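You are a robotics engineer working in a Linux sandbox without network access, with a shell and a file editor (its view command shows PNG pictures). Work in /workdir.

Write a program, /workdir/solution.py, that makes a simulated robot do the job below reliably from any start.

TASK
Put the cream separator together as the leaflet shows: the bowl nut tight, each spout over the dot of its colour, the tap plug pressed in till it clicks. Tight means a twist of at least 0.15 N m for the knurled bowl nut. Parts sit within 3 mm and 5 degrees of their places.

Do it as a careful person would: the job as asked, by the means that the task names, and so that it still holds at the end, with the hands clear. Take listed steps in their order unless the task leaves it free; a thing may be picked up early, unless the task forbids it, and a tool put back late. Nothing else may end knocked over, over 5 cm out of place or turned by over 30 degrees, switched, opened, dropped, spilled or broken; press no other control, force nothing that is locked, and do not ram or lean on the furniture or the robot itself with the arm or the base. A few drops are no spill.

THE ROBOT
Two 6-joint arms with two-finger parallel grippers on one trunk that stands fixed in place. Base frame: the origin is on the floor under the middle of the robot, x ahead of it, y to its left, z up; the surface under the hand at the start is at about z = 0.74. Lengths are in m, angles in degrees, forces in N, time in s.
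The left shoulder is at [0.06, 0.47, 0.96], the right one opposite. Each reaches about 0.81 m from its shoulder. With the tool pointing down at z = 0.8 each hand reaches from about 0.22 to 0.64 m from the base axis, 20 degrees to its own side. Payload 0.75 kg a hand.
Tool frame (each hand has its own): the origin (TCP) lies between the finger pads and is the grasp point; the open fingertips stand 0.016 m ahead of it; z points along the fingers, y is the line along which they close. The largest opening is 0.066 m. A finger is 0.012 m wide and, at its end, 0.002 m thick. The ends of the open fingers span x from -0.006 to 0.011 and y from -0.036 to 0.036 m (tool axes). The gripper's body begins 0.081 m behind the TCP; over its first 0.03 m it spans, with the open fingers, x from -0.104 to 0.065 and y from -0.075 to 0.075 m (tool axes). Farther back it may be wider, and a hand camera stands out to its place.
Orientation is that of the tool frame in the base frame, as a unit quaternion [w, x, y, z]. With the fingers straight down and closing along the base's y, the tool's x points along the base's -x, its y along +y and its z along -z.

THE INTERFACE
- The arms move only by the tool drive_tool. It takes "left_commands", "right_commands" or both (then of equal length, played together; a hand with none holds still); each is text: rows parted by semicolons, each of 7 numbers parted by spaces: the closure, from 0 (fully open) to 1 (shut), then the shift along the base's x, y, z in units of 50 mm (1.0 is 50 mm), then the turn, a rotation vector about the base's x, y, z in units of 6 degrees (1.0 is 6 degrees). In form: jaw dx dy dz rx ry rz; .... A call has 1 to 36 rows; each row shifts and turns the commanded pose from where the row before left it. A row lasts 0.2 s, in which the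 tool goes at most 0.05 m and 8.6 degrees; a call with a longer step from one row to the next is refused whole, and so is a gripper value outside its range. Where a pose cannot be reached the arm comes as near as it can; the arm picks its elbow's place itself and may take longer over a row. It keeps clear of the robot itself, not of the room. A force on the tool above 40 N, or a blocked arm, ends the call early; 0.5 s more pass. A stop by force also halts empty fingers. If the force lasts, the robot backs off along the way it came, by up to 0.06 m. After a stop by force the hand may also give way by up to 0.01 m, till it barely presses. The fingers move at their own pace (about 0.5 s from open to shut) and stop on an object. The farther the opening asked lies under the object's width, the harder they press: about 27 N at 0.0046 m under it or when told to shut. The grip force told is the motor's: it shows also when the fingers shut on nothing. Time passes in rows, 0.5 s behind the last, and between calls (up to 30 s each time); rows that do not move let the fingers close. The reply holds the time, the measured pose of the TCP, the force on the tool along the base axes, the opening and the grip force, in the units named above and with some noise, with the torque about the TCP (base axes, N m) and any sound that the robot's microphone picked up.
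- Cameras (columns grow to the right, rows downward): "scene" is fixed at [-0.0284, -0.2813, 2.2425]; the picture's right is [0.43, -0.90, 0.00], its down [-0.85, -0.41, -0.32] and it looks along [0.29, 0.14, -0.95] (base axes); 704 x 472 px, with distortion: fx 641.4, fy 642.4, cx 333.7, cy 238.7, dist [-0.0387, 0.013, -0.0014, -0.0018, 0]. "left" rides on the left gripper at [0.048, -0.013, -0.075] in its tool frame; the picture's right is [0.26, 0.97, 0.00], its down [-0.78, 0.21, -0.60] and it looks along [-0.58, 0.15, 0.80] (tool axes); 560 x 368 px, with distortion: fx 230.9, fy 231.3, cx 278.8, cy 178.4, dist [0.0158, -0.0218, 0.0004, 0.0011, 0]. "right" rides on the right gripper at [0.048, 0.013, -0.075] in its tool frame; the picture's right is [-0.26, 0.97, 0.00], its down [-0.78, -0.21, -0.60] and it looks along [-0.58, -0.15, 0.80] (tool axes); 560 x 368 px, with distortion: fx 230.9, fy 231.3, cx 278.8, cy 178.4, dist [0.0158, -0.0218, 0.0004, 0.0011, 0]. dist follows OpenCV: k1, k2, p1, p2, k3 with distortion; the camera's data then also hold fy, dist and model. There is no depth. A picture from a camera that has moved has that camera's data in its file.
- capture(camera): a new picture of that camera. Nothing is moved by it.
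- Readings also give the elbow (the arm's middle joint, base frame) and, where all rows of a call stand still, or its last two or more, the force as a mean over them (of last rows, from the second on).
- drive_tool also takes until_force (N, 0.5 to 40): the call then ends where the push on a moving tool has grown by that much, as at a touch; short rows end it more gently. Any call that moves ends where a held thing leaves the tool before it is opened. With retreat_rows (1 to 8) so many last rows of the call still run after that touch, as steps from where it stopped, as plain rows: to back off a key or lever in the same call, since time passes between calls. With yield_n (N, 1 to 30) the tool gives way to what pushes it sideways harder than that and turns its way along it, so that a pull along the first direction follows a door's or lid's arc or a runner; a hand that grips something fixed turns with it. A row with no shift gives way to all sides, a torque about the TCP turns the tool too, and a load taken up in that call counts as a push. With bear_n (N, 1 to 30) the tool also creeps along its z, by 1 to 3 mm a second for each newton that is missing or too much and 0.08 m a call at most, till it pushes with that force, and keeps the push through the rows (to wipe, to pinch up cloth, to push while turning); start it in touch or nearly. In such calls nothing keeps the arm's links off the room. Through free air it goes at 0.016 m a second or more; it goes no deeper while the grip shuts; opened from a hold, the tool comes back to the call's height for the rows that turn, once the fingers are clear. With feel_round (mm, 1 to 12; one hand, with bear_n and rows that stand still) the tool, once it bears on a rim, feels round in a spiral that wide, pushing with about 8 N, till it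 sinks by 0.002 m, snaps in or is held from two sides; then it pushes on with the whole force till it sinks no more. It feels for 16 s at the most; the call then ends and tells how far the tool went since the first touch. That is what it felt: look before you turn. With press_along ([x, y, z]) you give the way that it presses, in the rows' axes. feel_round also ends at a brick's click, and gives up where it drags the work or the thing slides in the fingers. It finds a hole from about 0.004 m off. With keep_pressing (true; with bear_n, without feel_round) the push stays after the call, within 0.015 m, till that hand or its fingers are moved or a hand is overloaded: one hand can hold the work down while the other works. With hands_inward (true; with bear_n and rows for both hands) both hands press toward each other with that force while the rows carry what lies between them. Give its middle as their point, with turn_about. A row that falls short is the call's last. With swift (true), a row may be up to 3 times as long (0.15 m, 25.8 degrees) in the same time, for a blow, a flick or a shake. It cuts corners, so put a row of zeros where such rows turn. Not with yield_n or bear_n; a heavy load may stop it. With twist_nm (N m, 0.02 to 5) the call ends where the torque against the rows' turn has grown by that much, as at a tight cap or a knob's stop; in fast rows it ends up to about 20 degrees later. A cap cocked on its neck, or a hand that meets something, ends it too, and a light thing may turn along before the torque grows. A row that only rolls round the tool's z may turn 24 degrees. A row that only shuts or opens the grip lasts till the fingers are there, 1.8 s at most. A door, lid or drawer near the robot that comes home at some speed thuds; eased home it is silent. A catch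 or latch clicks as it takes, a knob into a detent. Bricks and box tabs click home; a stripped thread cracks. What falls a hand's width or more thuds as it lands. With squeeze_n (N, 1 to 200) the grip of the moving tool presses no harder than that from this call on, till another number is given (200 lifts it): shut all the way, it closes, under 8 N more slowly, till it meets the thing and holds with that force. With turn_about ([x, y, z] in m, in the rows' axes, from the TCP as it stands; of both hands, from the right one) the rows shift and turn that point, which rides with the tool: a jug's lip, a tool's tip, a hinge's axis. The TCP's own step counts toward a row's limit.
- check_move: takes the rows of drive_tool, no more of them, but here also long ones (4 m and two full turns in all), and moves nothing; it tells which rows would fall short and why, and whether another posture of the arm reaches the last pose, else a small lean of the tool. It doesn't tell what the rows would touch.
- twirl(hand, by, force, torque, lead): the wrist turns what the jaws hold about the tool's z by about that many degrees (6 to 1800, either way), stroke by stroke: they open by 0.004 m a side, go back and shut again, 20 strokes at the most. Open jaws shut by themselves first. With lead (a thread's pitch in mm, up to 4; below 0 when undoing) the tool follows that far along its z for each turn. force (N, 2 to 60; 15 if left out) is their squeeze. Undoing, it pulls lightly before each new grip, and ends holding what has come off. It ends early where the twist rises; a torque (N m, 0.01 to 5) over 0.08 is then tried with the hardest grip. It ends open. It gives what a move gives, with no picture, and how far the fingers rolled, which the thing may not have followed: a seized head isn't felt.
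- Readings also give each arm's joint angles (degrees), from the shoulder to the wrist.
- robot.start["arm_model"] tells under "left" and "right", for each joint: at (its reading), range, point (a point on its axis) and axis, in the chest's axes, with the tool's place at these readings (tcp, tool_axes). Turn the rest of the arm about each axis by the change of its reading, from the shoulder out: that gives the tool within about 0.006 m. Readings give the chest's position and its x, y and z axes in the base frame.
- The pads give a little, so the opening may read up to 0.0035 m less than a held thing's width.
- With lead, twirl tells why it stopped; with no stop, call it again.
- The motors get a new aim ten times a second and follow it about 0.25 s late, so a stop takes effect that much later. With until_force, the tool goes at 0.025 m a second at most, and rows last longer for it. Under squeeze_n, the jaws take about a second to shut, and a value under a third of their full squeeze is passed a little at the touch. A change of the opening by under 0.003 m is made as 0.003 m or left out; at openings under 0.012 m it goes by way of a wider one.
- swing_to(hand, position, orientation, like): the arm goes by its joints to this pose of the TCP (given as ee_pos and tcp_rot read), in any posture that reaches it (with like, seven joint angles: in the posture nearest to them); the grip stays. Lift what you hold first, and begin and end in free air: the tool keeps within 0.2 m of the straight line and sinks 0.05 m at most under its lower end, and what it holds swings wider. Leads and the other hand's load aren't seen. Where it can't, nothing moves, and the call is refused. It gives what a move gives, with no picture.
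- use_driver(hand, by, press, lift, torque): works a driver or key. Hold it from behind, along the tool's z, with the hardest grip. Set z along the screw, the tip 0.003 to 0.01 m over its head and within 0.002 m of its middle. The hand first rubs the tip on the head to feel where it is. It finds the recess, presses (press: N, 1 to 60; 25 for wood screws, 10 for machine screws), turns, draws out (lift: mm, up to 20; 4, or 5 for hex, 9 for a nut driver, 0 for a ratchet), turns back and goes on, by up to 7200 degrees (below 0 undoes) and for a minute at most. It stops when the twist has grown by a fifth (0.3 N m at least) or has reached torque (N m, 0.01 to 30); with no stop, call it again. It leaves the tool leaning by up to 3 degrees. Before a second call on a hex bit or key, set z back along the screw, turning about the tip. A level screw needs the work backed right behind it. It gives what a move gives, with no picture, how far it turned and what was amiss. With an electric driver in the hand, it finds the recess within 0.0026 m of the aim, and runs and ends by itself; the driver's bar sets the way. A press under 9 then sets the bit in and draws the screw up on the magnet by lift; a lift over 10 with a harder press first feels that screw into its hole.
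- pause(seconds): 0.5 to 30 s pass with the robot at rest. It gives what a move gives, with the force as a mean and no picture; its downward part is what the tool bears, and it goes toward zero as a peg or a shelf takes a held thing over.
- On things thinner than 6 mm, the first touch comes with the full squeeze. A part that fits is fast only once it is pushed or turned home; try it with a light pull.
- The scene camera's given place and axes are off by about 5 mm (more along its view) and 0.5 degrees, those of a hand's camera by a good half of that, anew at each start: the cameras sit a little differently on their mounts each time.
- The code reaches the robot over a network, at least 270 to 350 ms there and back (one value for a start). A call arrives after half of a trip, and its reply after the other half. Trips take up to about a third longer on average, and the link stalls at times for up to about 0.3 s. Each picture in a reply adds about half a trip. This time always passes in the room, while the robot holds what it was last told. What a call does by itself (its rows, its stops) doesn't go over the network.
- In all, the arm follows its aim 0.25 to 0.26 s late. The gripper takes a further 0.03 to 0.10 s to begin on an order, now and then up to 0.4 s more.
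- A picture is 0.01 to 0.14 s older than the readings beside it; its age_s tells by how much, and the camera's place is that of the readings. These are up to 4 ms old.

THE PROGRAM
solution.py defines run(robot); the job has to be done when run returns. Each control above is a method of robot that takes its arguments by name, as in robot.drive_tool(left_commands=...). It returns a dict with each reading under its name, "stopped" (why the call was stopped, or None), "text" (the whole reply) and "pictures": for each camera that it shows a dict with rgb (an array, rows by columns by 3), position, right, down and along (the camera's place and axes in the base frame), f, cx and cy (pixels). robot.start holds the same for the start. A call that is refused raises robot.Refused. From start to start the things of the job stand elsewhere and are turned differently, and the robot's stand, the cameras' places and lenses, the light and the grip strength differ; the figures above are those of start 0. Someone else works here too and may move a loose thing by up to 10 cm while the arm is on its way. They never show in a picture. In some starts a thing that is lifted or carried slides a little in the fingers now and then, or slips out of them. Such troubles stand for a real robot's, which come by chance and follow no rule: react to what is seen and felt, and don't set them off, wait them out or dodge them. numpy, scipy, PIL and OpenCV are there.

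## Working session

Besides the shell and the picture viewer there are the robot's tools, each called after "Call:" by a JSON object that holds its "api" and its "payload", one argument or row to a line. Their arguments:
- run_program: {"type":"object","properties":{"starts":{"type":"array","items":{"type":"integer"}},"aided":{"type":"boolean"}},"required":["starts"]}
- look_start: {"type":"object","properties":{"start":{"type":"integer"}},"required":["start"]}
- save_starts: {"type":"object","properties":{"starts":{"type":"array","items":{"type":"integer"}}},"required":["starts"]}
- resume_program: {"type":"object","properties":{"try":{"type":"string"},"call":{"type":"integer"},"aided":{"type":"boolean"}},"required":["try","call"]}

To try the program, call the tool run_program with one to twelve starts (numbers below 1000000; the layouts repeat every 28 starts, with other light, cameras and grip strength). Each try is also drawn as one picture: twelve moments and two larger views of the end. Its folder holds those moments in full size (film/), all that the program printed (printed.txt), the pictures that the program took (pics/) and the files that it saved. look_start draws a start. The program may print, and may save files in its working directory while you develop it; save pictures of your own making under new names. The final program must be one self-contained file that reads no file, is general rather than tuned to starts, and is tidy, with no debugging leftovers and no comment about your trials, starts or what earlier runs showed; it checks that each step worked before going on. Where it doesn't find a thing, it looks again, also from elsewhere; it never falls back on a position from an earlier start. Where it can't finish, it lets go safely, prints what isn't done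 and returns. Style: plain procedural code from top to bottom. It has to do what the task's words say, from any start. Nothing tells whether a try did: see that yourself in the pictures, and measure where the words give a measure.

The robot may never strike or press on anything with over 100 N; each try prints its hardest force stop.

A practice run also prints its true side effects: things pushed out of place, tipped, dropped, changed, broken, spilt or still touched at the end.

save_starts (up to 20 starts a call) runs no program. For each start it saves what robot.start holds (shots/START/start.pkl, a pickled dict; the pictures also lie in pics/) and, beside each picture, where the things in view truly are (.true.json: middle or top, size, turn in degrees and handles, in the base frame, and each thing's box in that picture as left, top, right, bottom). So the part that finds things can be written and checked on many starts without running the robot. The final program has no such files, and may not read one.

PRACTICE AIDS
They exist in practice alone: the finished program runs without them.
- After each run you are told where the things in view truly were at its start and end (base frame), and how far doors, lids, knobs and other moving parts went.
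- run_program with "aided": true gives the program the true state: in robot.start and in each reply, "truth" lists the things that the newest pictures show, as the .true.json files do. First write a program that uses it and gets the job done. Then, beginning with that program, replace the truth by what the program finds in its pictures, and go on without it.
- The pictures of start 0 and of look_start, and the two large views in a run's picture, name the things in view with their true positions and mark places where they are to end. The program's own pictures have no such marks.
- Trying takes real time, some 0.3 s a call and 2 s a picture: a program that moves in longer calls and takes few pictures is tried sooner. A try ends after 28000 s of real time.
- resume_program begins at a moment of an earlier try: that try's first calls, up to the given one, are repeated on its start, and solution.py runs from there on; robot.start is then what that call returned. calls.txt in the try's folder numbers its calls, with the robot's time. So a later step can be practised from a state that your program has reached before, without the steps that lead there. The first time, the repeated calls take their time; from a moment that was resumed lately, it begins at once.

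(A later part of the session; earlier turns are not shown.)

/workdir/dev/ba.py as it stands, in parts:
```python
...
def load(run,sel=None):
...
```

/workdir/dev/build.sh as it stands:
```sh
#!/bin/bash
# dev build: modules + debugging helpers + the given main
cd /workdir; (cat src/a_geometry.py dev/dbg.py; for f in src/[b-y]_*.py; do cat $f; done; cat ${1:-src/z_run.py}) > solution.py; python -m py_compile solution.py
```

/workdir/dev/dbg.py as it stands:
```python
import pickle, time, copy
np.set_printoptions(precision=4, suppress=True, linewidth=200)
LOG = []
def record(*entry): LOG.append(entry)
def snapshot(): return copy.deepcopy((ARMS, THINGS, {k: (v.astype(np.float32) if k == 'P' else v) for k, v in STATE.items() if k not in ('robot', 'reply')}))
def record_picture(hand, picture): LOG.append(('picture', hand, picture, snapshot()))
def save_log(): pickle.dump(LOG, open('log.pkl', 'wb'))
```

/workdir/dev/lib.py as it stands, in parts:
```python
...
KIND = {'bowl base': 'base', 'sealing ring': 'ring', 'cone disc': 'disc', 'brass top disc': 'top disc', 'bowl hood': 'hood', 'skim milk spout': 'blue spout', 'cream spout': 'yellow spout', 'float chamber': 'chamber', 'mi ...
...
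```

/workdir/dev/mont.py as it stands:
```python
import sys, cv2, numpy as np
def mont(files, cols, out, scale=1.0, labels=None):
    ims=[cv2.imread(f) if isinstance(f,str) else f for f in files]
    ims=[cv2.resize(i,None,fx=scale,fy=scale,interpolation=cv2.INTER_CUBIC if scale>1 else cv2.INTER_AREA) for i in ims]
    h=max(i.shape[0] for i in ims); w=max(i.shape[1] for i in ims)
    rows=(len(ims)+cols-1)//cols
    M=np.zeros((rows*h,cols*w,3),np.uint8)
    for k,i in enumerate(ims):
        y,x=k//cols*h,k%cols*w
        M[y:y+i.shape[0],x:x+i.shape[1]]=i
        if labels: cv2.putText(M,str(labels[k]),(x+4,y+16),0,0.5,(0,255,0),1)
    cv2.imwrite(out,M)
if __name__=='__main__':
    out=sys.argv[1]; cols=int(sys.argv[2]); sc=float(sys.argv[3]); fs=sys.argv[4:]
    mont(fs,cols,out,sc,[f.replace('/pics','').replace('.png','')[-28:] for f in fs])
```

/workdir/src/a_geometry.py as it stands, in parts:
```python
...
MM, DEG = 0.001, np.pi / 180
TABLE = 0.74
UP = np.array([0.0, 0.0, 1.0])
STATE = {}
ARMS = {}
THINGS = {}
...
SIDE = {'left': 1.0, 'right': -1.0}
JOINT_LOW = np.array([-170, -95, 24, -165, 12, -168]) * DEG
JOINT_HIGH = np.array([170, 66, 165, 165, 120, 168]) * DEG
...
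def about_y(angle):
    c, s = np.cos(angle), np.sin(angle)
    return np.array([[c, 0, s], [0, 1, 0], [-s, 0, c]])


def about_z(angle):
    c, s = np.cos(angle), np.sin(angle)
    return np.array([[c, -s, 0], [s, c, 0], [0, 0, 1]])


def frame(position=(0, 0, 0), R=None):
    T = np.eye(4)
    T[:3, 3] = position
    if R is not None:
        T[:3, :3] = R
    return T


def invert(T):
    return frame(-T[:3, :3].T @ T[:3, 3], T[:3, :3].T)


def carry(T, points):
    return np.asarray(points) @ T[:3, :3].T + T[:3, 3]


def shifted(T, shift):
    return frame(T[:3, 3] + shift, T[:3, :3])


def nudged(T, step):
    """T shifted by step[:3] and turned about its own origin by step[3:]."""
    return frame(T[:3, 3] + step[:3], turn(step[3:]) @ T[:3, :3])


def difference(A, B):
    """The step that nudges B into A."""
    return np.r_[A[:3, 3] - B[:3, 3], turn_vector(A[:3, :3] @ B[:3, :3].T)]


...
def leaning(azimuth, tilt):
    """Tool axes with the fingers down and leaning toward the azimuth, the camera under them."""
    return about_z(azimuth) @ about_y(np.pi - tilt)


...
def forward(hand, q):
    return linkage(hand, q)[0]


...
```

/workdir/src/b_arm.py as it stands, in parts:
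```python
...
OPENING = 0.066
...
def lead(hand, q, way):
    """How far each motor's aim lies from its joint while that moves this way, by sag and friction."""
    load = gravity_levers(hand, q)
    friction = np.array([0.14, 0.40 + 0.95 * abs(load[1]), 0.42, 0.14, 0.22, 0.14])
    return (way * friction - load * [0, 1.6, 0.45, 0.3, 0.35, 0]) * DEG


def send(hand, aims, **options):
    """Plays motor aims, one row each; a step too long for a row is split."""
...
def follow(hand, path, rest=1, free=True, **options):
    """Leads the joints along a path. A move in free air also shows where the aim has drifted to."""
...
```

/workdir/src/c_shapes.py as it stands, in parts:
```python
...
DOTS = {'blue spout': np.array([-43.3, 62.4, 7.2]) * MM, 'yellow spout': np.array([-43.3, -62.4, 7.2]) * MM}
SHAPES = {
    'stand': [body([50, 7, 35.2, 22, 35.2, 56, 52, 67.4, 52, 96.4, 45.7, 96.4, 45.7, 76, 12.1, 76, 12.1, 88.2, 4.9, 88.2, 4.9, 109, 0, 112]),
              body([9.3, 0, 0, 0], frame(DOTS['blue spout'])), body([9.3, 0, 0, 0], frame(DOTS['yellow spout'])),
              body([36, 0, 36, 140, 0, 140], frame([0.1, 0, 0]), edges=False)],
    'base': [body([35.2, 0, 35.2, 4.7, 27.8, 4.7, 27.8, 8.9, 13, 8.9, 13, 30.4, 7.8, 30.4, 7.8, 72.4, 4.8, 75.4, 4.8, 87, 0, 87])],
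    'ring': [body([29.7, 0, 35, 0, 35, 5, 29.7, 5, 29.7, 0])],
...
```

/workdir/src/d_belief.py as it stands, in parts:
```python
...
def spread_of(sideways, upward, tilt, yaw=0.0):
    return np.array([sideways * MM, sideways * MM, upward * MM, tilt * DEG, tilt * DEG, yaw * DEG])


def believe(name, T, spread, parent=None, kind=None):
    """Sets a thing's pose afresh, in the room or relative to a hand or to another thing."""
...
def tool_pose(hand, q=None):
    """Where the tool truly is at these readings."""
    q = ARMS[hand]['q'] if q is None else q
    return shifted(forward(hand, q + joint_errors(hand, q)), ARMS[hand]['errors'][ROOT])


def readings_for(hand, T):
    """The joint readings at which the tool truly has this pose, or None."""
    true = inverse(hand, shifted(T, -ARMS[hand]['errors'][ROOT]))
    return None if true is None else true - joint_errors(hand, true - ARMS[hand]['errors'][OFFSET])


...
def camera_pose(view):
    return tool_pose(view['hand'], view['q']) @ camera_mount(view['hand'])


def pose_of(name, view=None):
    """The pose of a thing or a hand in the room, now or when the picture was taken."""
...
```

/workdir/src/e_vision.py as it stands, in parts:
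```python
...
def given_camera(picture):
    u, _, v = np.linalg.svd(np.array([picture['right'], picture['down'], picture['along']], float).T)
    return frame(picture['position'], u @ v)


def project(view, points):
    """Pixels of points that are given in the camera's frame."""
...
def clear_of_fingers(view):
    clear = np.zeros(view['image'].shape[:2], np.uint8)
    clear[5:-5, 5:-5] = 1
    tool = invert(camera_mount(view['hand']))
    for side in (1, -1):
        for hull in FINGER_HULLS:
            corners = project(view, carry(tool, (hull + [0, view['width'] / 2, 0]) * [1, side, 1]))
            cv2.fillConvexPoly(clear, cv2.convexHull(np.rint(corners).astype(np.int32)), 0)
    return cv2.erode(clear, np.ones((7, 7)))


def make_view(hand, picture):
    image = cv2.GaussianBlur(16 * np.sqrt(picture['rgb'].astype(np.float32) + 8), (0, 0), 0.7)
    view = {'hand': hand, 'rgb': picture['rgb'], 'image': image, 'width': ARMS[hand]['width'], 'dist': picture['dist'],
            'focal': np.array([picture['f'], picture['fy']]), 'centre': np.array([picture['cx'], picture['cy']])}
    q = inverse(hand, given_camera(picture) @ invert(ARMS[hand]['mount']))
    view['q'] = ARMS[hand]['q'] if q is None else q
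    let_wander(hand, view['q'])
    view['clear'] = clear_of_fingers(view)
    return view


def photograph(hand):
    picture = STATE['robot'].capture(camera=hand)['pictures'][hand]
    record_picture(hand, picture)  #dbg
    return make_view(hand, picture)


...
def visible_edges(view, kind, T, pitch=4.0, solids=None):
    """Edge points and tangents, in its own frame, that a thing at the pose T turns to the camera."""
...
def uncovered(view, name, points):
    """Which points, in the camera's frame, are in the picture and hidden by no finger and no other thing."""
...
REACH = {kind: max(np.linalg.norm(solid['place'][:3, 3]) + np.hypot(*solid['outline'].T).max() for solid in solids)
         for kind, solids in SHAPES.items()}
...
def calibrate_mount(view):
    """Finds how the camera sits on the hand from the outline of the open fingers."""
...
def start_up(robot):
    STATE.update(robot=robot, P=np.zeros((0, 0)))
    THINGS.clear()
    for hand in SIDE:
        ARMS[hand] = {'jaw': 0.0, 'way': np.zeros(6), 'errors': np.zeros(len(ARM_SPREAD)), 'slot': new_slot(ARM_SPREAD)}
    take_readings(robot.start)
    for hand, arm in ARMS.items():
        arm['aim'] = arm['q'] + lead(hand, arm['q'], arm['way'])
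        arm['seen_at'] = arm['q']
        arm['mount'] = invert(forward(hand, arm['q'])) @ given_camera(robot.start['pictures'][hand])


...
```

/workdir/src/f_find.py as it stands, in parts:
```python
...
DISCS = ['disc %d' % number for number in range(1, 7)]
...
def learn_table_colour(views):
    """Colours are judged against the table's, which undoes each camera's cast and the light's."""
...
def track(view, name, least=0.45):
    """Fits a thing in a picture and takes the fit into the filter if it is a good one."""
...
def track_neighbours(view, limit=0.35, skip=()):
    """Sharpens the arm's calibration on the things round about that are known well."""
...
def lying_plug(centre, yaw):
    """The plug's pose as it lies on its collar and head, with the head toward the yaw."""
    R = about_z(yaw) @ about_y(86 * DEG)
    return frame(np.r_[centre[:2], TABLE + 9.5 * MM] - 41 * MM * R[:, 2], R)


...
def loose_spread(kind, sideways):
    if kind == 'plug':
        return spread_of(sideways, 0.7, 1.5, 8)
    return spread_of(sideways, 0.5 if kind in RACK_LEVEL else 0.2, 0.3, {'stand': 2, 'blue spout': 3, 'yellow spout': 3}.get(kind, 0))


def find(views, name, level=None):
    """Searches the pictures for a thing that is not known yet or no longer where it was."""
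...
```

View /workdir/tmp/m.png

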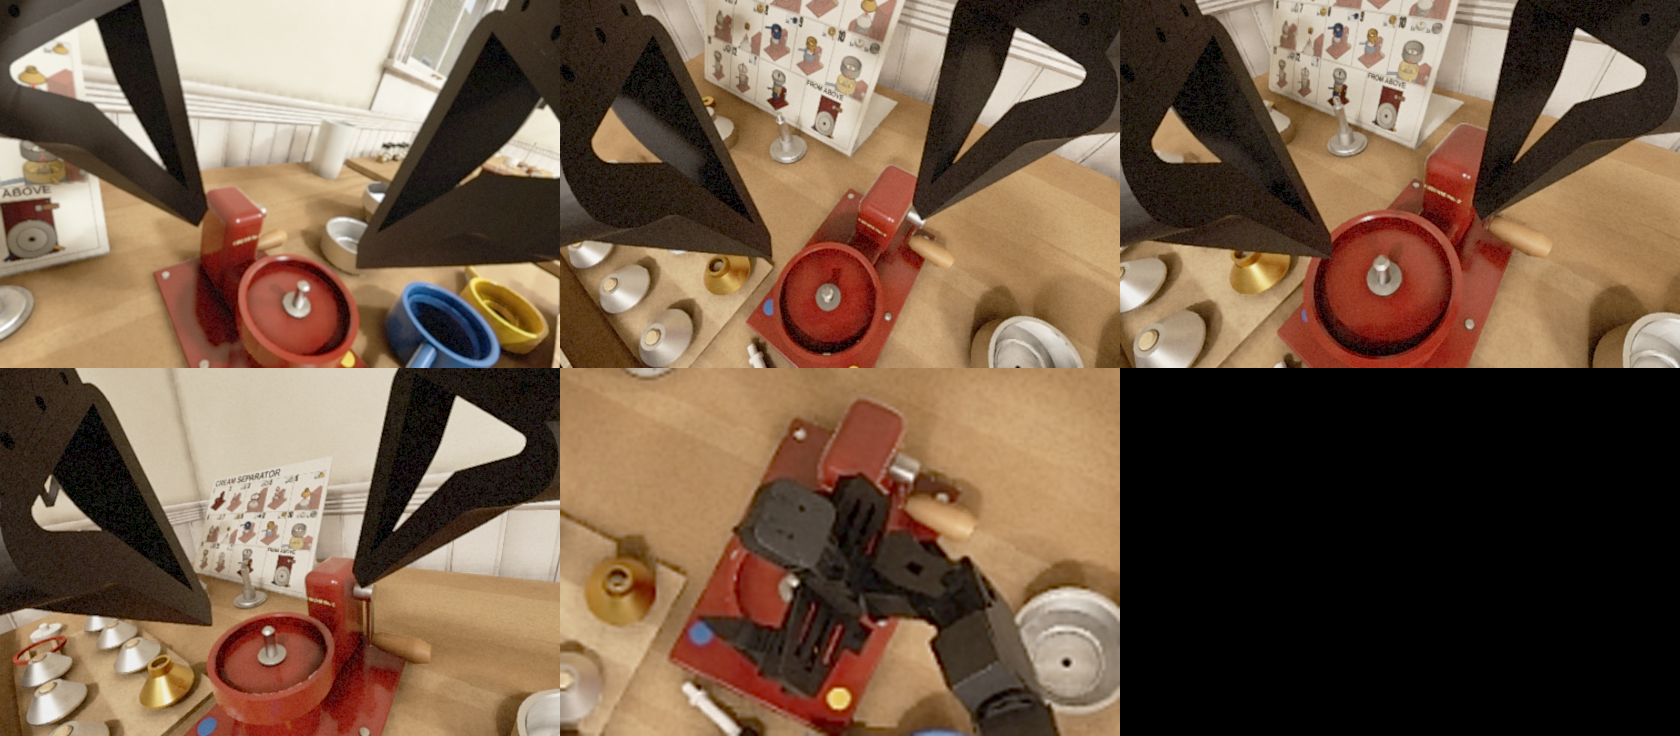

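```bash
cd /workdir && cat > tmp/v4.py <<'E'
exec(open('dev/lib.py').read())
L=pickle.load(open('runs/005_start0/log.pkl','rb'))
pic=lambda e:(e[2]['pictures'][e[1]] if 'pictures' in e[2] else e[2])
def px(p,X): return project({'dist':p['dist'],'focal':np.array([p['f'],p['fy']]),'centre':np.array([p['cx'],p['cy']])},carry(invert(given_camera(p)),np.array(X)))
c=[]
for e in L:
    p=pic(e)
    if e[1]=='scene': continue
    X=np.array([.278,.307,.76]); u=px(p,X); d=np.linalg.norm(X-p['position'])
    if 40<u[0]<520 and 40<u[1]<330 and carry(invert(given_camera(p)),X)[2]>0: c.append((d,u,p))
c.sort(key=lambda t:t[0]); ims=[]
for d,u,p in c[:6]:
    im=cv2.getRectSubPix((255*(p['rgb'][...,::-1]/255.)**0.55).astype(np.uint8),(170,130),tuple(u.tolist()))
    ims.append(cv2.rotate(cv2.resize(im,None,fx=3,fy=3,interpolation=cv2.INTER_CUBIC),cv2.ROTATE_180)); print(d,p['position'])
mont(ims,3,'tmp/m.png',1)
E
python tmp/v4.py
```

```text
0.17593328280913764 [0.2074 0.3474 0.916 ]
0.17843390933339992 [0.2644 0.3047 0.9379]
0.19494129885686104 [0.2845 0.4055 0.9281]
0.1964976081279363 [0.2153 0.4199 0.9081]
0.2432772286918774 [0.2302 0.3281 0.9976]
0.25175355012392575 [0.2407 0.4136 0.985 ]
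```

View /workdir/tmp/m.png

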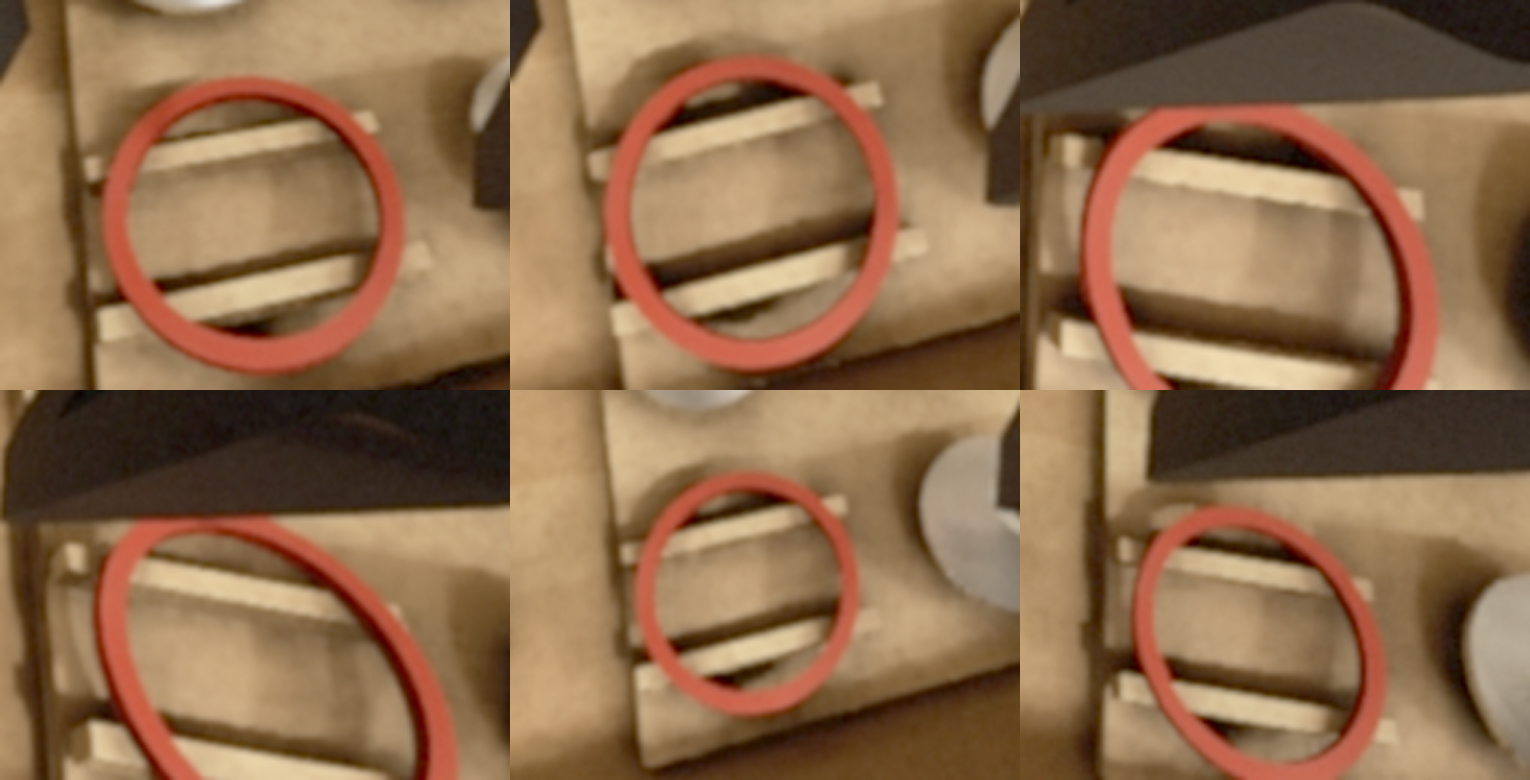

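```bash
cd /workdir && cat > src/g_room.py <<'E'
# ---------------------------------------------------------------- keeping clear

FIELD = 60

# Balls that fill a finger (x, distance from the pad, z, radius) and the rest of the hand (x, y, z, radius), in mm.
FINGER_BALLS = np.array([[1, 1, 14, 1.5], [7, 1.5, 15, 1.5], [-3, 3, 3, 3.5], [8, 4, 3, 4.5], [-9, 7, -12, 6.5], [9, 9, -12, 8.5],
                         [-15, 10, -27, 9], [13, 14, -27, 12], [-21, 15, -43, 14], [17, 18, -43, 16], [-10, 18, -60, 19], [10, 18, -60, 19]]) * MM
HAND_BALLS = np.array([[x, y, -79, 21] for x in (-10, 10) for y in range(-60, 61, 24)] + [[36, 0, -84, 16], [54, -13, -79, 16], [54, 13, -79, 16],
                      [-78, 0, -114, 38], [-42, 0, -118, 26], [0, 0, -115, 38], [0, 0, -155, 38], [0, 0, -200, 45]]) * MM


def box(place, x, y, z):
    """A box by its ranges in mm along the axes of a place."""
    ranges = np.array([x, y, z]) * MM
    return invert(place @ frame(ranges.mean(1))), (ranges[:, 1] - ranges[:, 0]) / 2


def furniture():
    """The robot's deck, the stand's fittings, the rack's pegs, the leaflet and the walls."""
    stand = pose_of('stand')
    return STATE['rack'] + [
        box(frame(), (-300, 190), (-620, 620), (0, 835)),
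        box(stand, (-72, 175), (-77, 77), (0, 7)),
        box(stand, (75, 165), (-25, 25), (0, 130)),
        box(stand, (90, 150), (-100, -25), (25, 115)),
        box(stand @ frame([0.21, 0, 0], about_y(12 * DEG)), (0, 100), (100, 580), (0, 330)),
        box(stand, (290, 430), (-560, -400), (0, 190)),
        box(stand, (440, 600), (-900, 900), (0, 900))]


def distance_field(outline):
    """Distances from a solid of revolution on a 1 mm grid of radius and height."""
    corners = np.rint(np.r_[[[-0.002, outline[0, 1]]], outline, [[-0.002, outline[-1, 1]]]] / MM + [0, FIELD]).astype(np.int32)
    outside = np.ones(corners.max(0)[::-1] + FIELD, np.uint8)
    cv2.fillPoly(outside, [corners], 0)
    return (cv2.distanceTransform(outside, cv2.DIST_L2, 5) - cv2.distanceTransform(1 - outside, cv2.DIST_L2, 5)) * MM


FIELDS = {kind: [distance_field(solid['outline']) for solid in solids] for kind, solids in SHAPES.items()}


def gaps(poses, balls, skip=()):
    """For each pose of a set of balls, the least room between them and anything round about."""
    poses = np.asarray(poses)
    points = balls[:, :3] @ poses[:, :3, :3].transpose(0, 2, 1) + poses[:, None, :3, 3]
    low, high = points.min((0, 1)), points.max((0, 1))
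    room = points[..., 2] - TABLE
    for back, half in furniture():
        beyond = np.abs(carry(back, points)) - half
        room = np.minimum(room, np.linalg.norm(np.maximum(beyond, 0), axis=-1) + np.minimum(beyond.max(-1), 0))
    for name, thing in THINGS.items():
        T = pose_of(name)
        far = np.linalg.norm(T[:3, 3] - np.clip(T[:3, 3], low, high)) > REACH[thing['kind']] + FIELD * MM
        if name in skip or thing['lost'] or thing['parent'] in ARMS or far:
            continue
        for solid, field in zip(SHAPES[thing['kind']], FIELDS[thing['kind']]):
            x, y, z = np.moveaxis(carry(invert(T @ solid['place']), points) / MM, -1, 0)
            rows = np.clip(z + FIELD + 0.5, 0, field.shape[0] - 1).astype(int)
            columns = np.minimum(np.hypot(x, y) + 0.5, field.shape[1] - 1).astype(int)
            distance = field[rows, columns]
            room = np.minimum(room, np.where(distance < (FIELD - 3) * MM, distance, 1))
    return (room - balls[:, 3]).min(1)


def hand_balls(width):
    fingers = FINGER_BALLS + [0, width / 2, 0, 0]
    return np.r_[fingers, fingers * [1, -1, 1, 1], HAND_BALLS]


def thing_balls(kind, T):
    angles = np.arange(12) * np.pi / 6
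    rings = [carry(T @ solid['place'], np.c_[r * np.cos(angles), r * np.sin(angles), np.full(12, z)])
             for solid in SHAPES[kind] for r, z in np.r_[solid['outline'], solid['outline'][:1] * [1, 0]]]
    return np.pad(np.concatenate(rings), ((0, 0), (0, 1)))


def held_by(hand):
    return next((name for name, thing in THINGS.items() if thing['parent'] == hand), None)


def moving_balls(hand):
    """The hand with what it holds."""
    name, balls = held_by(hand), hand_balls(max(ARMS[hand]['width'], OPENING * (1 - ARMS[hand]['jaw'])))
    return balls if name is None else np.r_[balls, thing_balls(THINGS[name]['kind'], THINGS[name]['T'])]


def note_rack():
    """The board, pegs and bars that the discs and the ring lie on stay obstacles when those are gone."""
    names = [name for name in DISCS + ['top disc', 'ring'] if not THINGS[name]['lost']]
    places = np.array([pose_of(name)[:3, 3] * [1, 1, 0] + TABLE * UP for name in names])
    steps = (places[:, None] - places)[..., :2].reshape(-1, 2) @ [1, 1j]
    yaw = np.angle((steps[np.abs(np.abs(steps) - 0.09) < 0.015] ** 4).sum()) / 4
    STATE['rack'] = []
    for name, place in zip(names, places):
        place = frame(place, about_z(yaw))
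        uprights = [((-20, -14), (-38, 38), (0, 18)), ((14, 20), (-38, 38), (0, 18))] if name == 'ring' else [((-8, 8), (-8, 8), (0, 46))]
        STATE['rack'] += [box(place, *ranges) for ranges in uprights + [((-46, 46), (-46, 46), (0, 8))]]


# ---------------------------------------------------------------- going places

def within_limits(q):
    return q is not None and (q > JOINT_LOW).all() and (q < JOINT_HIGH).all()


def eased(count):
    """Parts of a way for so many rows, with a soft start and a softer end."""
    speeds = np.minimum(np.minimum(np.arange(1, count + 1) / 2, np.arange(count, 0, -1) / 3), 1)
    return np.cumsum(speeds) / speeds.sum()


def line(hand, T, pace=0.012, start=None):
    """Joint readings along the straight way to a pose, as far as it can be reached."""
    start = tool_pose(hand) if start is None else start
    step = difference(T, start)
    length = max(np.linalg.norm(step[:3]), 0.2 * np.linalg.norm(step[3:]))
    path = []
    for part in eased(int(length / pace) + (3 if length > pace else 1)):
        q = readings_for(hand, nudged(start, part * step))
        if q is None or q[2] < JOINT_LOW[2] - 6 * DEG or np.abs(q - (path or [ARMS[hand]['q']])[-1]).max() > 40 * DEG:
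            break
        path.append(q)
    return path


def glide(hand, T, pace=0.012, **options):
    return follow(hand, line(hand, T, pace), **options)


def settle(hand, T, sideways=0.7 * MM, upward=1.5 * MM, point=(0, 0, 0)):
    """Corrects the hand till a point of it is that near its place, and returns what is still amiss."""
    for attempt in range(5):
        amiss = carry(T, point) - carry(tool_pose(hand), point)
        if attempt == 4 or np.linalg.norm(amiss[:2]) < sideways and abs(amiss[2]) < upward:
            return amiss
        glide(hand, T)


def travel(hand, T):
    """Goes to a pose by the joints, in an arch as high as the things on the way call for."""
    start, end, balls = ARMS[hand]['q'], readings_for(hand, T), moving_balls(hand)
    t = np.linspace(0, 1, 41)[:, None]
    best = None
    for lift in np.array([0, 5, 10, 16, 24, 34, 46, 60]) * DEG:
        path = start + (end - start) * t * t * (3 - 2 * t) - 3 * t * (1 - t) * [0, lift, 0, 0, 0, 0]
        poses = np.array([tool_pose(hand, q) for q in path])
        gone = np.r_[0, np.cumsum(np.linalg.norm(np.diff(poses[:, :3, 3], axis=0), axis=1))]
        room = gaps(poses, balls)
        wanted = np.minimum(np.minimum(room[0] + 0.25 * gone, room[-1] + 0.25 * (gone[-1] - gone)) - 4 * MM, 25 * MM)
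        if best is None or (wanted - room).max() < best[0] and path[:, 1].min() > JOINT_LOW[1]:
            best = (wanted - room).max(), path, gone, lift
        if best[0] <= 0:
            break
    short, path, gone, lift = best
    record('travel', hand, short, lift)  #dbg
    effort = np.r_[0, np.cumsum(np.maximum(np.diff(gone) / 0.03, np.abs(np.diff(path, axis=0)).max(1) / (5 * DEG)))] + 1e-6 * t[:, 0]
    parts = eased(int(effort[-1]) + 3) * effort[-1]
    return follow(hand, list(np.array([np.interp(parts, effort, joint) for joint in path.T]).T))


def set_jaw(hand, width, **options):
    arm = ARMS[hand]
    arm['jaw'] = float(np.clip(1 - width / OPENING, 0, 1))
    return send(hand, [arm['aim']] * 2, **options)


def relax(hand):
    """Takes the motors' aims back to where the joints are, so that the hand no longer presses."""
    arm = ARMS[hand]
    arm['way'] = np.zeros(6)
    return send(hand, [arm['q'] + lead(hand, arm['q'], arm['way'])] * 2)


def park(hand):
    home = frame([0.36, 0.45 * SIDE[hand], 1.03], leaning(0, 10 * DEG))
    if np.linalg.norm(tool_pose(hand)[:3, 3] - home[:3, 3]) > 0.08:
        travel(hand, home)
E
cat > src/h_plan.py <<'E'
# ---------------------------------------------------------------- choosing grips

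# Where a part is held (radius, height), how far along the pads, the opening to come with and the width held, in mm.
GRIPS = {'base': (0, 52, 4, 46, 15.6), 'ring': (32.4, 3, 11.5, 17, 5.3), 'disc': (0, 1.5, 10, 66, 59), 'top disc': (0, 1.5, 10, 66, 59),
         'hood': (0, 62, 10, 58, 32.4), 'nut': (0, 8, 11, 52, 29.2), 'blue spout': (48.7, 50, 7, 26, 6.8),
         'yellow spout': (48.7, 33, 6, 26, 6.7), 'chamber': (49.2, 37, 6, 26, 5.8), 'float': (0, 21, 10, 34, 13.8),
         'tank': (78.1, 69, 4, 24, 3.8), 'plug': (0, 74, 9, 44, 22.6)}
PAD_X = 3.3 * MM
TURNS = [frame(R=about_z(angle)) for angle in np.arange(0, 360, 15) * DEG]


def grip_pose(kind, tilt, side):
    """The tool's pose in a part's frame."""
    radius, height, along = np.array(GRIPS[kind][:3]) * MM
    R = leaning(0, tilt)
    return frame([0, side * radius, height] - R @ [PAD_X, 0, along], R)


def backed(T, distance):
    return shifted(T, -distance * T[:3, 2])


def posture_cost(q):
    if not within_limits(q):
        return np.inf
    q = q / DEG
    return (max(45 - q[2], 0) / 20) ** 2 + (max(35 - q[4], 0) / 20) ** 2 + (q[3] / 130) ** 4 + (q[5] / 150) ** 4 + (q[4] / 125) ** 8


def visit_costs(hand, name, poses, rise, width):
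    """How awkward it is to come to each pose along the fingers and to go up from it."""
    costs, stops = np.zeros(len(poses)), []
    for index, T in enumerate(poses):
        stops.append([T, backed(T, 0.02), backed(T, 0.05), shifted(T, rise / 2 * UP), shifted(T, rise * UP)])
        for stop in stops[-1][::2]:
            costs[index] = max(costs[index], posture_cost(readings_for(hand, stop)))
            if costs[index] == np.inf:
                break
    able = np.flatnonzero(costs < np.inf)
    if len(able):
        room = gaps(np.array(stops)[able].reshape(-1, 4, 4), hand_balls(width), [name]).reshape(len(able), -1).min(1)
        costs[able] += np.where(room > -2 * MM, 2 * np.exp(-np.maximum(room, -0.01) / (4 * MM)), np.inf)
    return costs


def plan_move(name, goal, rise, hands=tuple(SIDE), start=None):
    """The best hand and grip to take a part from where it is to a goal, which it comes down on from so high."""
    kind = THINGS[name]['kind']
    start = pose_of(name) if start is None else start
    width = GRIPS[kind][3] * MM
    best = {'cost': np.inf}
    for hand in hands:
        for side in (1, -1) if GRIPS[kind][0] else (1,):
            for tilt in np.arange(-65, 66, 5):
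                grip = grip_pose(kind, tilt * DEG, side)
                places = visit_costs(hand, name, [goal @ way @ grip for way in TURNS], rise, width)
                if places.min() >= best['cost']:
                    continue
                picks = visit_costs(hand, name, [start @ way @ grip for way in TURNS], 0.05, width)
                pick, place = [(picks + places).argmin()] * 2 if kind.endswith('spout') else (picks.argmin(), places.argmin())
                cost = picks[pick] + places[place] + (0 if kind == 'plug' else ((tilt - 25) / 35) ** 2)
                if cost < best['cost']:
                    best = {'cost': cost, 'hand': hand, 'pick': TURNS[pick] @ grip, 'place': TURNS[place] @ grip, 'tilt': tilt}
    record('plan', name, best)  #dbg
    return best if best['cost'] < np.inf else None
E
cat > dev/t8.py <<'E'
# planner over all layouts, from the true places
exec(open('/workdir/dev/lib.py').read())
import subprocess
def truth_things(s):
    T={}; discs=[]
    for f in glob.glob(f'/workdir/shots/{s}/pics/*.true.json'):
        for t in json.load(open(f))['things']:
            k=KIND[t['name']]
            if k=='disc':
                if all(np.hypot(*(np.array(t['centre'])-d['centre'])[:2])>0.01 for d in discs): discs.append(t)
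            else: T.setdefault(k,t)
    for i,d in enumerate(discs): T['disc %d'%(i+1)]=d
    return T
E
python dev/lay2.py 2>&1 | awk '{print $1, $(NF-4), $(NF-3), $(NF-2), $(NF-1), $NF}' | head -30; grep -l "tap stand" shots/*/pics/*.true.json | wc -l
```

```text
0 -0.036] [ 0.363 -0.158] 0.122
1 [ 0.357 -0.16 ] 0.123
2 [ 0.408 -0.11 ] 0.123
3 n8 None [ 0.36 -0.163]
4 -0.037] [ 0.36 -0.159] 0.122
5 [ 0.409 -0.21 ] 0.122
6 0.012] [ 0.36 -0.111] 0.123
7 n5 None [ 0.322 -0.118]
8 [ 0.407 -0.21 ] 0.123
9 0.012] [ 0.36 -0.112] 0.124
10 -0.039] [ 0.359 -0.163] 0.124
11 -0.036] [ 0.357 -0.159] 0.123
12 -0.039] [ 0.361 -0.164] 0.125
13 0.011] [ 0.36 -0.112] 0.124
14 0.061] [ 0.361 -0.063] 0.124
15 -0.038] [ 0.311 -0.163] 0.126
16 0.012] [ 0.411 -0.112] 0.124
17 -0.089] [ 0.4 -0.211] 0.122
18 [0.359 0.167] [0.354 0.049] 0.118
19 0.011] [ 0.36 -0.114] 0.125
20 0.065] [ 0.408 -0.057] 0.122
21 0.012] [ 0.361 -0.112] 0.124
22 -0.039] [ 0.362 -0.163] 0.125
23 [ 0.457 -0.16 ] 0.123
24 n9 [ 0.31 -0.089] None
25 -0.039] [ 0.311 -0.163] 0.124
26 0.014] [ 0.407 -0.108] 0.122
27 -0.089] [ 0.361 -0.214] 0.125
28 -0.039] [ 0.361 -0.163] 0.124
29 -0.036] [ 0.358 -0.159] 0.123
3
```

```bash
cd /workdir && cat > dev/t8.py <<'E'
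# planner over all layouts, from the true places
exec(open('/workdir/dev/lib.py').read())
SP=[(40,-10),(40,-10),(45,-5),(40,-10),(40,-10),(45,-15),(40,-5),(36,-5),(45,-15),(40,-5),(40,-10),(40,-10),(40,-10),(40,-5),(40,0),(35,-10),(45,-5),(45,-15),(40,10),(40,-5),(45,0),(40,-5),(40,-10),(50,-10),(35,-15),(35,-10),(45,-5),(40,-15)]
def truth_things(s):
    T={}; discs=[]
    for f in glob.glob(f'/workdir/shots/{s}/pics/*.true.json'):
        for t in json.load(open(f))['things']:
            k=KIND[t['name']]
            if k=='disc':
                if all(np.hypot(*(np.array(t['centre'])-d['centre'])[:2])>0.01 for d in discs): discs.append(t)
            else: T.setdefault(k,t)
    for i,d in enumerate(discs): T['disc %d'%(i+1)]=d
    return T
def setup(s):
    d=pickle.load(open(f'/workdir/shots/{s}/start.pkl','rb')); start_up(types.SimpleNamespace(start=d))
    believe('stand',frame([SP[s][0]/100+.004,SP[s][1]/100,TABLE]),spread_of(1,1,1))
    T=truth_things(s)
    for n,t in T.items():
        k='disc' if n in DISCS else n; p=np.array([*t['centre'][:2],t['foot_top_z'][0]]); R=about_z(t['yaw']*DEG)
        if 'spout' in n: p-=R@[0.032,0,0]
        believe(n,lying_plug(p,t['yaw']*DEG) if n=='plug' else frame(p,R),spread_of(1,1,1),kind=k)
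    for n in DISCS+['ring','top disc']:
        if n not in THINGS: believe(n,frame(),spread_of(1,1,1),kind='disc'); THINGS[n]['lost']=True
    note_rack()
if __name__=='__main__':
    Z={'base':(88.2,36),'ring':(99,92),**{d:(106+3*i,82-3*i) for i,d in enumerate(DISCS)},'top disc':(125,62),'hood':(95,92),'nut':(165,22),'blue spout':(87.7,100),'yellow spout':(137,50),'chamber':(171,22),'float':(182,48),'tank':(214,20),'plug':(226,40)}
    for s in map(int,sys.argv[1:]):
        setup(s); out=f'{s:2d} {SP[s]}'; t0=time.time()
        for n,(z,rise) in Z.items():
            if n not in THINGS or THINGS[n]['lost']: continue
            yaw=np.arctan2(DOTS[n][1],DOTS[n][0]) if n in DOTS else 0
            G=frame([0,0,z*MM],about_z(yaw))
            p=plan_move(n,pose_of('stand')@G,rise*MM)
            out+=f" {n[:2]}:"+('NONE' if p is None else f"{p['hand'][0]}{p['tilt']}/{p['cost']:.1f}")
            believe(n,G,spread_of(1,1,1),parent='stand')
        print(out,f'{time.time()-t0:.0f}s',flush=True)
E
(python dev/t8.py 0 5 8 11 > tmp/a.txt 2>&1 &  python dev/t8.py 17 18 23 24 > tmp/b.txt 2>&1; wait); cat tmp/a.txt tmp/b.txt
```

```text
 0 (40, -10) ba:l30/0.0 ri:l-40/7.6 di:NONE di:r20/2.9 di:r20/1.7 di:l30/2.3 di:l30/2.1 di:r25/1.7 to:r20/1.6 ho:l35/0.3 nu:l30/1.8 bl:r20/1.7 ye:r15/0.9 ch:r15/0.2 fl:l35/3.6 ta:r20/0.1 14s
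 5 (45, -15) ba:l50/1.2 ri:l-45/8.9 di:NONE di:r20/2.9 di:r20/1.7 di:l50/3.2 di:l50/3.3 di:r30/1.7 to:r20/1.6 ho:r40/0.4 nu:l50/2.9 bl:r20/1.9 ye:r15/0.6 ch:r25/0.0 fl:NONE ta:r25/0.0 11s
 8 (45, -15) ba:r40/0.4 ri:l-45/8.9 di:NONE di:r20/2.9 di:r20/1.7 di:l50/3.2 di:l50/3.3 di:r40/3.2 to:r25/1.6 ho:l55/1.4 nu:l50/2.7 bl:r20/1.8 ye:r15/0.7 ch:r25/0.0 fl:NONE ta:r25/0.0 10s
11 (40, -10) ba:l30/0.1 ri:l-40/7.6 di:NONE di:l-30/5.7 di:r20/1.9 di:l30/2.4 di:l30/2.3 di:r35/2.0 to:r20/1.6 ho:l35/0.5 bl:r15/1.8 ye:r15/0.5 ch:r25/0.0 fl:l35/2.7 ta:r20/0.0 pl:l-60/4.2 14s
17 (45, -15) ba:r40/0.5 ri:l-45/8.9 di:NONE di:r20/2.9 di:r20/1.7 di:l50/3.2 di:l45/3.9 di:r25/1.7 to:r20/1.6 ho:l55/1.4 nu:l50/3.2 bl:r20/1.8 ye:r15/0.6 ch:r25/0.1 fl:NONE ta:r25/0.0 11s
18 (40, 10) ba:l20/0.0 ri:l-40/7.4 di:NONE di:l-5/3.0 di:l10/2.0 di:l10/1.9 di:l10/1.9 di:l10/1.9 to:l20/1.8 ho:l20/0.1 nu:l35/2.1 bl:l25/1.6 ye:r35/1.0 ch:r30/0.1 fl:l10/0.4 ta:r35/0.2 14s
23 (50, -10) ba:l45/0.6 ri:l-45/8.4 di:NONE di:r-35/6.1 di:r20/1.7 di:l45/2.8 di:l45/3.4 di:l45/4.9 to:r25/1.6 ho:l50/1.1 nu:l45/2.5 bl:r20/1.7 ye:r15/0.5 ch:r25/0.0 fl:NONE ta:r25/0.0 8s
24 (35, -15) ba:r25/0.0 ri:l-40/7.8 di:NONE di:r20/2.9 di:r15/1.8 di:l35/2.5 di:l35/2.3 di:r20/1.7 to:r20/1.6 ho:r30/0.2 nu:l35/2.2 bl:r20/2.0 ye:r15/0.8 ch:r25/0.0 fl:NONE ta:r20/0.0 15s
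```

```bash
cd /workdir && python - <<'E'
import re
s=open('src/e_vision.py').read()
s=s.replace("""    clear = np.zeros(view['image'].shape[:2], np.uint8)
""","""    clear = np.zeros(view['size'], np.uint8)
""")
s=s.replace("""    view = {'hand': hand, 'rgb': picture['rgb'], 'image': image, 'width': ARMS[hand]['width'], 'dist': picture['dist'],
            'focal': np.array([picture['f'], picture['fy']]), 'centre': np.array([picture['cx'], picture['cy']])}
""","""    view = dict(ARMS[hand]['lens'], rgb=picture['rgb'], image=image, width=ARMS[hand]['width'])
""")
s=s.replace("""        arm['mount'] = invert(forward(hand, arm['q'])) @ given_camera(robot.start['pictures'][hand])
""","""        picture = robot.start['pictures'][hand]
        arm['mount'] = invert(forward(hand, arm['q'])) @ given_camera(picture)
        arm['lens'] = {'hand': hand, 'size': picture['rgb'].shape[:2], 'dist': picture['dist'],
                       'focal': np.array([picture['f'], picture['fy']]), 'centre': np.array([picture['cx'], picture['cy']])}
""")
s=s.replace("STATE.update(robot=robot, P=np.zeros((0, 0)))","STATE.update(robot=robot, P=np.zeros((0, 0)), rack=[])")
s=s.replace("""    picture = STATE['robot'].capture(camera=hand)['pictures'][hand]
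    record_picture(hand, picture)  #dbg
""","""    reply = STATE['robot'].capture(camera=hand)
    picture = reply['pictures'][hand]
    record_picture(hand, picture, reply.get('truth'))  #dbg
""")
open('src/e_vision.py','w').write(s)
s=open('src/g_room.py').read()
s=s.replace("""    stand = pose_of('stand')
    return STATE['rack'] + [
        box(frame(), (-300, 190), (-620, 620), (0, 835)),
""","""    deck = [box(frame(), (-300, 190), (-620, 620), (0, 835))]
    if 'stand' not in THINGS or THINGS['stand']['lost']:
        return deck
    stand = pose_of('stand')
    return deck + STATE['rack'] + [
""")
open('src/g_room.py','w').write(s)
s=open('src/h_plan.py').read()
s=s.replace("""places = visit_costs(hand, name, [goal @ way @ grip for way in TURNS], rise, width)""","""places = visit_costs(hand, name, [goal @ way @ grip for way in TURNS], rise, release_width(kind))""")
s=s.replace("""def backed(T""","""def release_width(kind):
    return min(GRIPS[kind][4] * MM + (7.5 if kind == 'ring' else 12) * MM, OPENING)


def backed(T""")
open('src/h_plan.py','w').write(s)
E
cat > dev/dbg.py <<'E'
import pickle, time, copy
np.set_printoptions(precision=4, suppress=True, linewidth=200)
LOG = []
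CALLS = [0]
def record(*entry): LOG.append(entry)
def snapshot(): return copy.deepcopy((ARMS, THINGS, {k: (v.astype(np.float32) if k == 'P' else v) for k, v in STATE.items() if k not in ('robot', 'reply', 'views')}))
def record_picture(hand, picture, truth=None): LOG.append(('picture', hand, picture, snapshot(), truth, CALLS[0]))
def save_log(): pickle.dump(LOG, open('log.pkl', 'wb'))
def note(*words):
    text = ' '.join(('%.2f' % w if isinstance(w, float) else str(np.round(w, 1)) if isinstance(w, np.ndarray) else str(w)) for w in words)
    LOG.append(('note', CALLS[0], text))
def checkpoint(label): LOG.append(('checkpoint', label, CALLS[0], copy.deepcopy((ARMS, THINGS, {k: v for k, v in STATE.items() if k not in ('robot', 'reply', 'views')}))))
class Counted:
    def __init__(self, robot): self.robot = robot
    def __getattr__(self, name):
        f = getattr(self.robot, name)
        if name in ('start', 'Refused'): return f
        def call(**k):
            CALLS[0] += 1
            return f(**k)
        return call
def load_checkpoint(robot, run, label):
    import glob
    e = [e for e in pickle.load(open(glob.glob('/workdir/runs/%s*' % run)[0] + '/log.pkl', 'rb')) if e[0] == 'checkpoint' and e[1] == label][-1]
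    a, t, s = e[3]; ARMS.update(a); THINGS.update(t); STATE.update(s); STATE['robot'] = robot; CALLS[0] = e[2]
E
cat > src/i_survey.py <<'E'
# ---------------------------------------------------------------- the survey

SURVEY = ((0.27, 0.13, -5), (0.39, 0.13, 0), (0.47, 0.15, 10), (0.5, 0.42, 0), (0.38, 0.42, 0), (0.27, 0.42, -5))
SEARCH_ORDER = ['stand', 'blue spout', 'yellow spout', 'ring', 'top disc'] + DISCS + ['tank', 'chamber', 'hood', 'base', 'float', 'nut', 'holder', 'plug']


def survey():
    """Photographs the whole table with both hands and finds every part."""
    views = []
    for hand in SIDE:
        calibrate_mount(make_view(hand, STATE['robot'].start['pictures'][hand]))
    park('left')
    for hand in ('right', 'left'):
        for x, y, tilt in SURVEY:
            travel(hand, frame([x, y * SIDE[hand], 1.0], leaning(0, tilt * DEG)))
            views.append(photograph(hand))
    learn_table_colour(views)
    for name in SEARCH_ORDER:
        found = find(views, name)
        note('find', name, found, pose_of(name)[:3, 3] / MM)  #dbg
    note_rack()
E
cat > src/j_skills.py <<'E'
# ---------------------------------------------------------------- taking and setting down

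def best_look(hand, T, names):
    """The pose near T from which the camera sees the most of these things."""
    ahead = np.cross(T[:3, 1], UP)
    ahead *= np.sign(ahead @ T[:3, 2] + 1e-9) / np.linalg.norm(ahead)
    shifts = [a * ahead + b * np.cross(UP, ahead) + c * UP for a in (-0.08, -0.04, 0, 0.04) for b in (-0.05, 0, 0.05) for c in (0, 0.03)]
    poses = [shifted(T, shift) for shift in shifts]
    room = gaps(poses, moving_balls(hand))
    view = dict(ARMS[hand]['lens'], width=ARMS[hand]['width'])
    view['clear'] = clear_of_fingers(view)
    best = -np.inf, T
    for pose, shift, gap in zip(poses, shifts, room):
        view['q'] = readings_for(hand, pose)
        if within_limits(view['q']) and (gap > 6 * MM or not shift.any()):
            count = 1
            for name in names:
                seen = invert(camera_pose(view)) @ pose_of(name)
                count += uncovered(view, name, carry(seen, visible_edges(view, THINGS[name]['kind'], seen, 8.0, 1)[0])).sum()
            best = max(best, (np.log(count) - np.linalg.norm(shift) / 0.15, pose), key=lambda pair: pair[0])
    return best[1]


def loosen(name, spread):
    """Allows for a thing having shifted by so much since it was last seen."""
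    slot = THINGS[name]['slot']
    STATE['P'][slot, slot] += np.square(spread)


def adopt(name, parent, spread):
    believe(name, invert(pose_of(parent)) @ pose_of(name), spread, parent)


def take(name, plan):
    """Looks at a part from near by, grips it and lifts it; tells whether it is in the hand."""
    hand, thing = plan['hand'], THINGS[name]
    radius, height, along, opening, held = np.array(GRIPS[thing['kind']]) * MM
    pad = np.array([PAD_X, 0, along])
    ARMS[hand]['jaw'] = 1 - opening / OPENING
    travel(hand, backed(pose_of(name) @ plan['pick'], 0.055))
    view = photograph(hand)
    track_neighbours(view, skip=[name])
    loosen(name, loose_spread(thing['kind'], 2))
    before = pose_of(name)
    fit = track(view, name)
    note('take look', name, fit and fit['quality'], difference(pose_of(name), before)[:3] / MM)  #dbg
    if not fit:
        return False
    T = pose_of(name) @ plan['pick']
    glide(hand, backed(T, 0.022))
    settle(hand, backed(T, 0.022), point=pad)
    glide(hand, T, 0.006)
    amiss = settle(hand, T, 1.2 * MM, 1.2 * MM, pad)
    set_jaw(hand, 0)
    note('closed', amiss / MM, 'after', (carry(T, pad) - carry(tool_pose(hand), pad)) / MM, 'width', ARMS[hand]['width'] / MM, ARMS[hand]['squeeze'])  #dbg
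    if abs(ARMS[hand]['width'] + 1.5 * MM - held) > 4 * MM:
        return False
    adopt(name, hand, np.r_[np.full(3, 1.5 * MM), np.full(3, 2 * DEG)])
    thing['T'][1, 3] -= carry(thing['T'], carry(plan['pick'], pad))[1]
    glide(hand, shifted(tool_pose(hand), 0.05 * UP), 0.008)
    note('lifted width', ARMS[hand]['width'] / MM, STATE['reply']['stopped'])  #dbg
    return abs(ARMS[hand]['width'] + 1.5 * MM - held) < 4 * MM


def tool_over(name, goal, plan, height):
    """The tool's pose that holds a part upright, so high over its goal."""
    in_hand = THINGS[name]['T']
    M = plan['place'][:3, :3] @ in_hand[:3, :3]
    yaw = 0 if name in DOTS else np.arctan2(M[1, 0] - M[0, 1], M[0, 0] + M[1, 1])
    return goal @ frame(height * UP, about_z(yaw)) @ invert(in_hand)


def tower():
    return ['stand'] + [name for name, thing in THINGS.items() if thing['parent'] == 'stand' and not thing['lost']]


def sight(hand, name):
    """Measures the held part and the machine in one picture."""
    view = photograph(hand)
    before = THINGS[name]['T'], invert(tool_pose(hand)) @ pose_of('stand')  #dbg
    fit = track(view, name, 0.4)
    fits = [track(view, other) for other in tower()]
    note('sight', name, fit and fit['quality'], 'moved', difference(THINGS[name]['T'], before[0]) / np.repeat([MM, DEG], 3), 'tower', [f and round(float(f['quality']), 2) for f in fits], difference(invert(tool_pose(hand)) @ pose_of('stand'), before[1])[:3] / MM)  #dbg
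    return fit is not None and any(fits)


def put(name, seat, plan, rise, entry, release):
    hand = plan['hand']
    over = lambda height: tool_over(name, pose_of('stand') @ seat, plan, height)
    off = lambda: difference(pose_of(name), pose_of('stand') @ seat)[:3] / MM
    travel(hand, best_look(hand, over(rise), tower()))
    sight(hand, name)
    travel(hand, over(rise))
    point = THINGS[name]['T'][:3, 3]
    settle(hand, over(rise), point=point)
    sight(hand, name)
    glide(hand, over(entry + 4 * MM), 0.008)
    settle(hand, over(entry + 4 * MM), 0.5 * MM, point=point)
    note('at entry', off())  #dbg
    for height in np.linspace(entry + 4 * MM, release, int((entry + 4 * MM - release) / 0.012) + 2)[1:]:
        glide(hand, over(height), 0.004, free=False)
        note('down to', height / MM, off(), STATE['reply'][hand + '_contact_force'])  #dbg
    photograph(hand)
    relax(hand)
    adopt(name, 'stand', spread_of(1.5, 3, 2, 2 if name in DOTS else 0))
    set_jaw(hand, release_width(THINGS[name]['kind']))
    THINGS[name]['T'][2, 3] = seat[2, 3]
    glide(hand, backed(tool_pose(hand), 0.05), 0.008)
    travel(hand, best_look(hand, tool_pose(hand), [name]))
    view = photograph(hand)
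    fits = [track(view, other) for other in tower()]
    note('placed', name, [f and round(float(f['quality']), 2) for f in fits], difference(THINGS[name]['T'], seat) / np.repeat([MM, DEG], 3))  #dbg
E
cat > dev/x3.py <<'E'


def run(robot):
    robot = Counted(robot)
    try:
        start_up(robot)
        survey()
        checkpoint('survey')
        for name, z, rise, entry, release in [('base', 88.2, 36, 24, -3)]:
            seat = frame([0, 0, z * MM])
            plan = plan_move(name, pose_of('stand') @ shifted(seat, max(release, 0) * MM * UP), (rise - max(release, 0)) * MM)
            note('plan', name, plan and (plan['hand'], plan['tilt'], round(plan['cost'], 1)))
            park('left' if plan['hand'] == 'right' else 'right')
            if not take(name, plan): break
            checkpoint('held ' + name)
            put(name, seat, plan, rise * MM, entry * MM, release * MM)
            checkpoint(name)
    finally:
        save_log()
E
cat > dev/notes.py <<'E'
import pickle, sys, glob
for d in sorted(glob.glob('/workdir/runs/%s*' % sys.argv[1])):
    print('==', d)
    for e in pickle.load(open(d + '/log.pkl', 'rb')):
        if e[0] == 'note' and (len(sys.argv) < 3 or any(k in e[2] for k in sys.argv[2:])): print(e[1], e[2])
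        if e[0] == 'checkpoint' and len(sys.argv) < 3: print(e[2], 'CHECKPOINT', e[1])
E
dev/build.sh dev/x3.py
```

```text
(no output)
```

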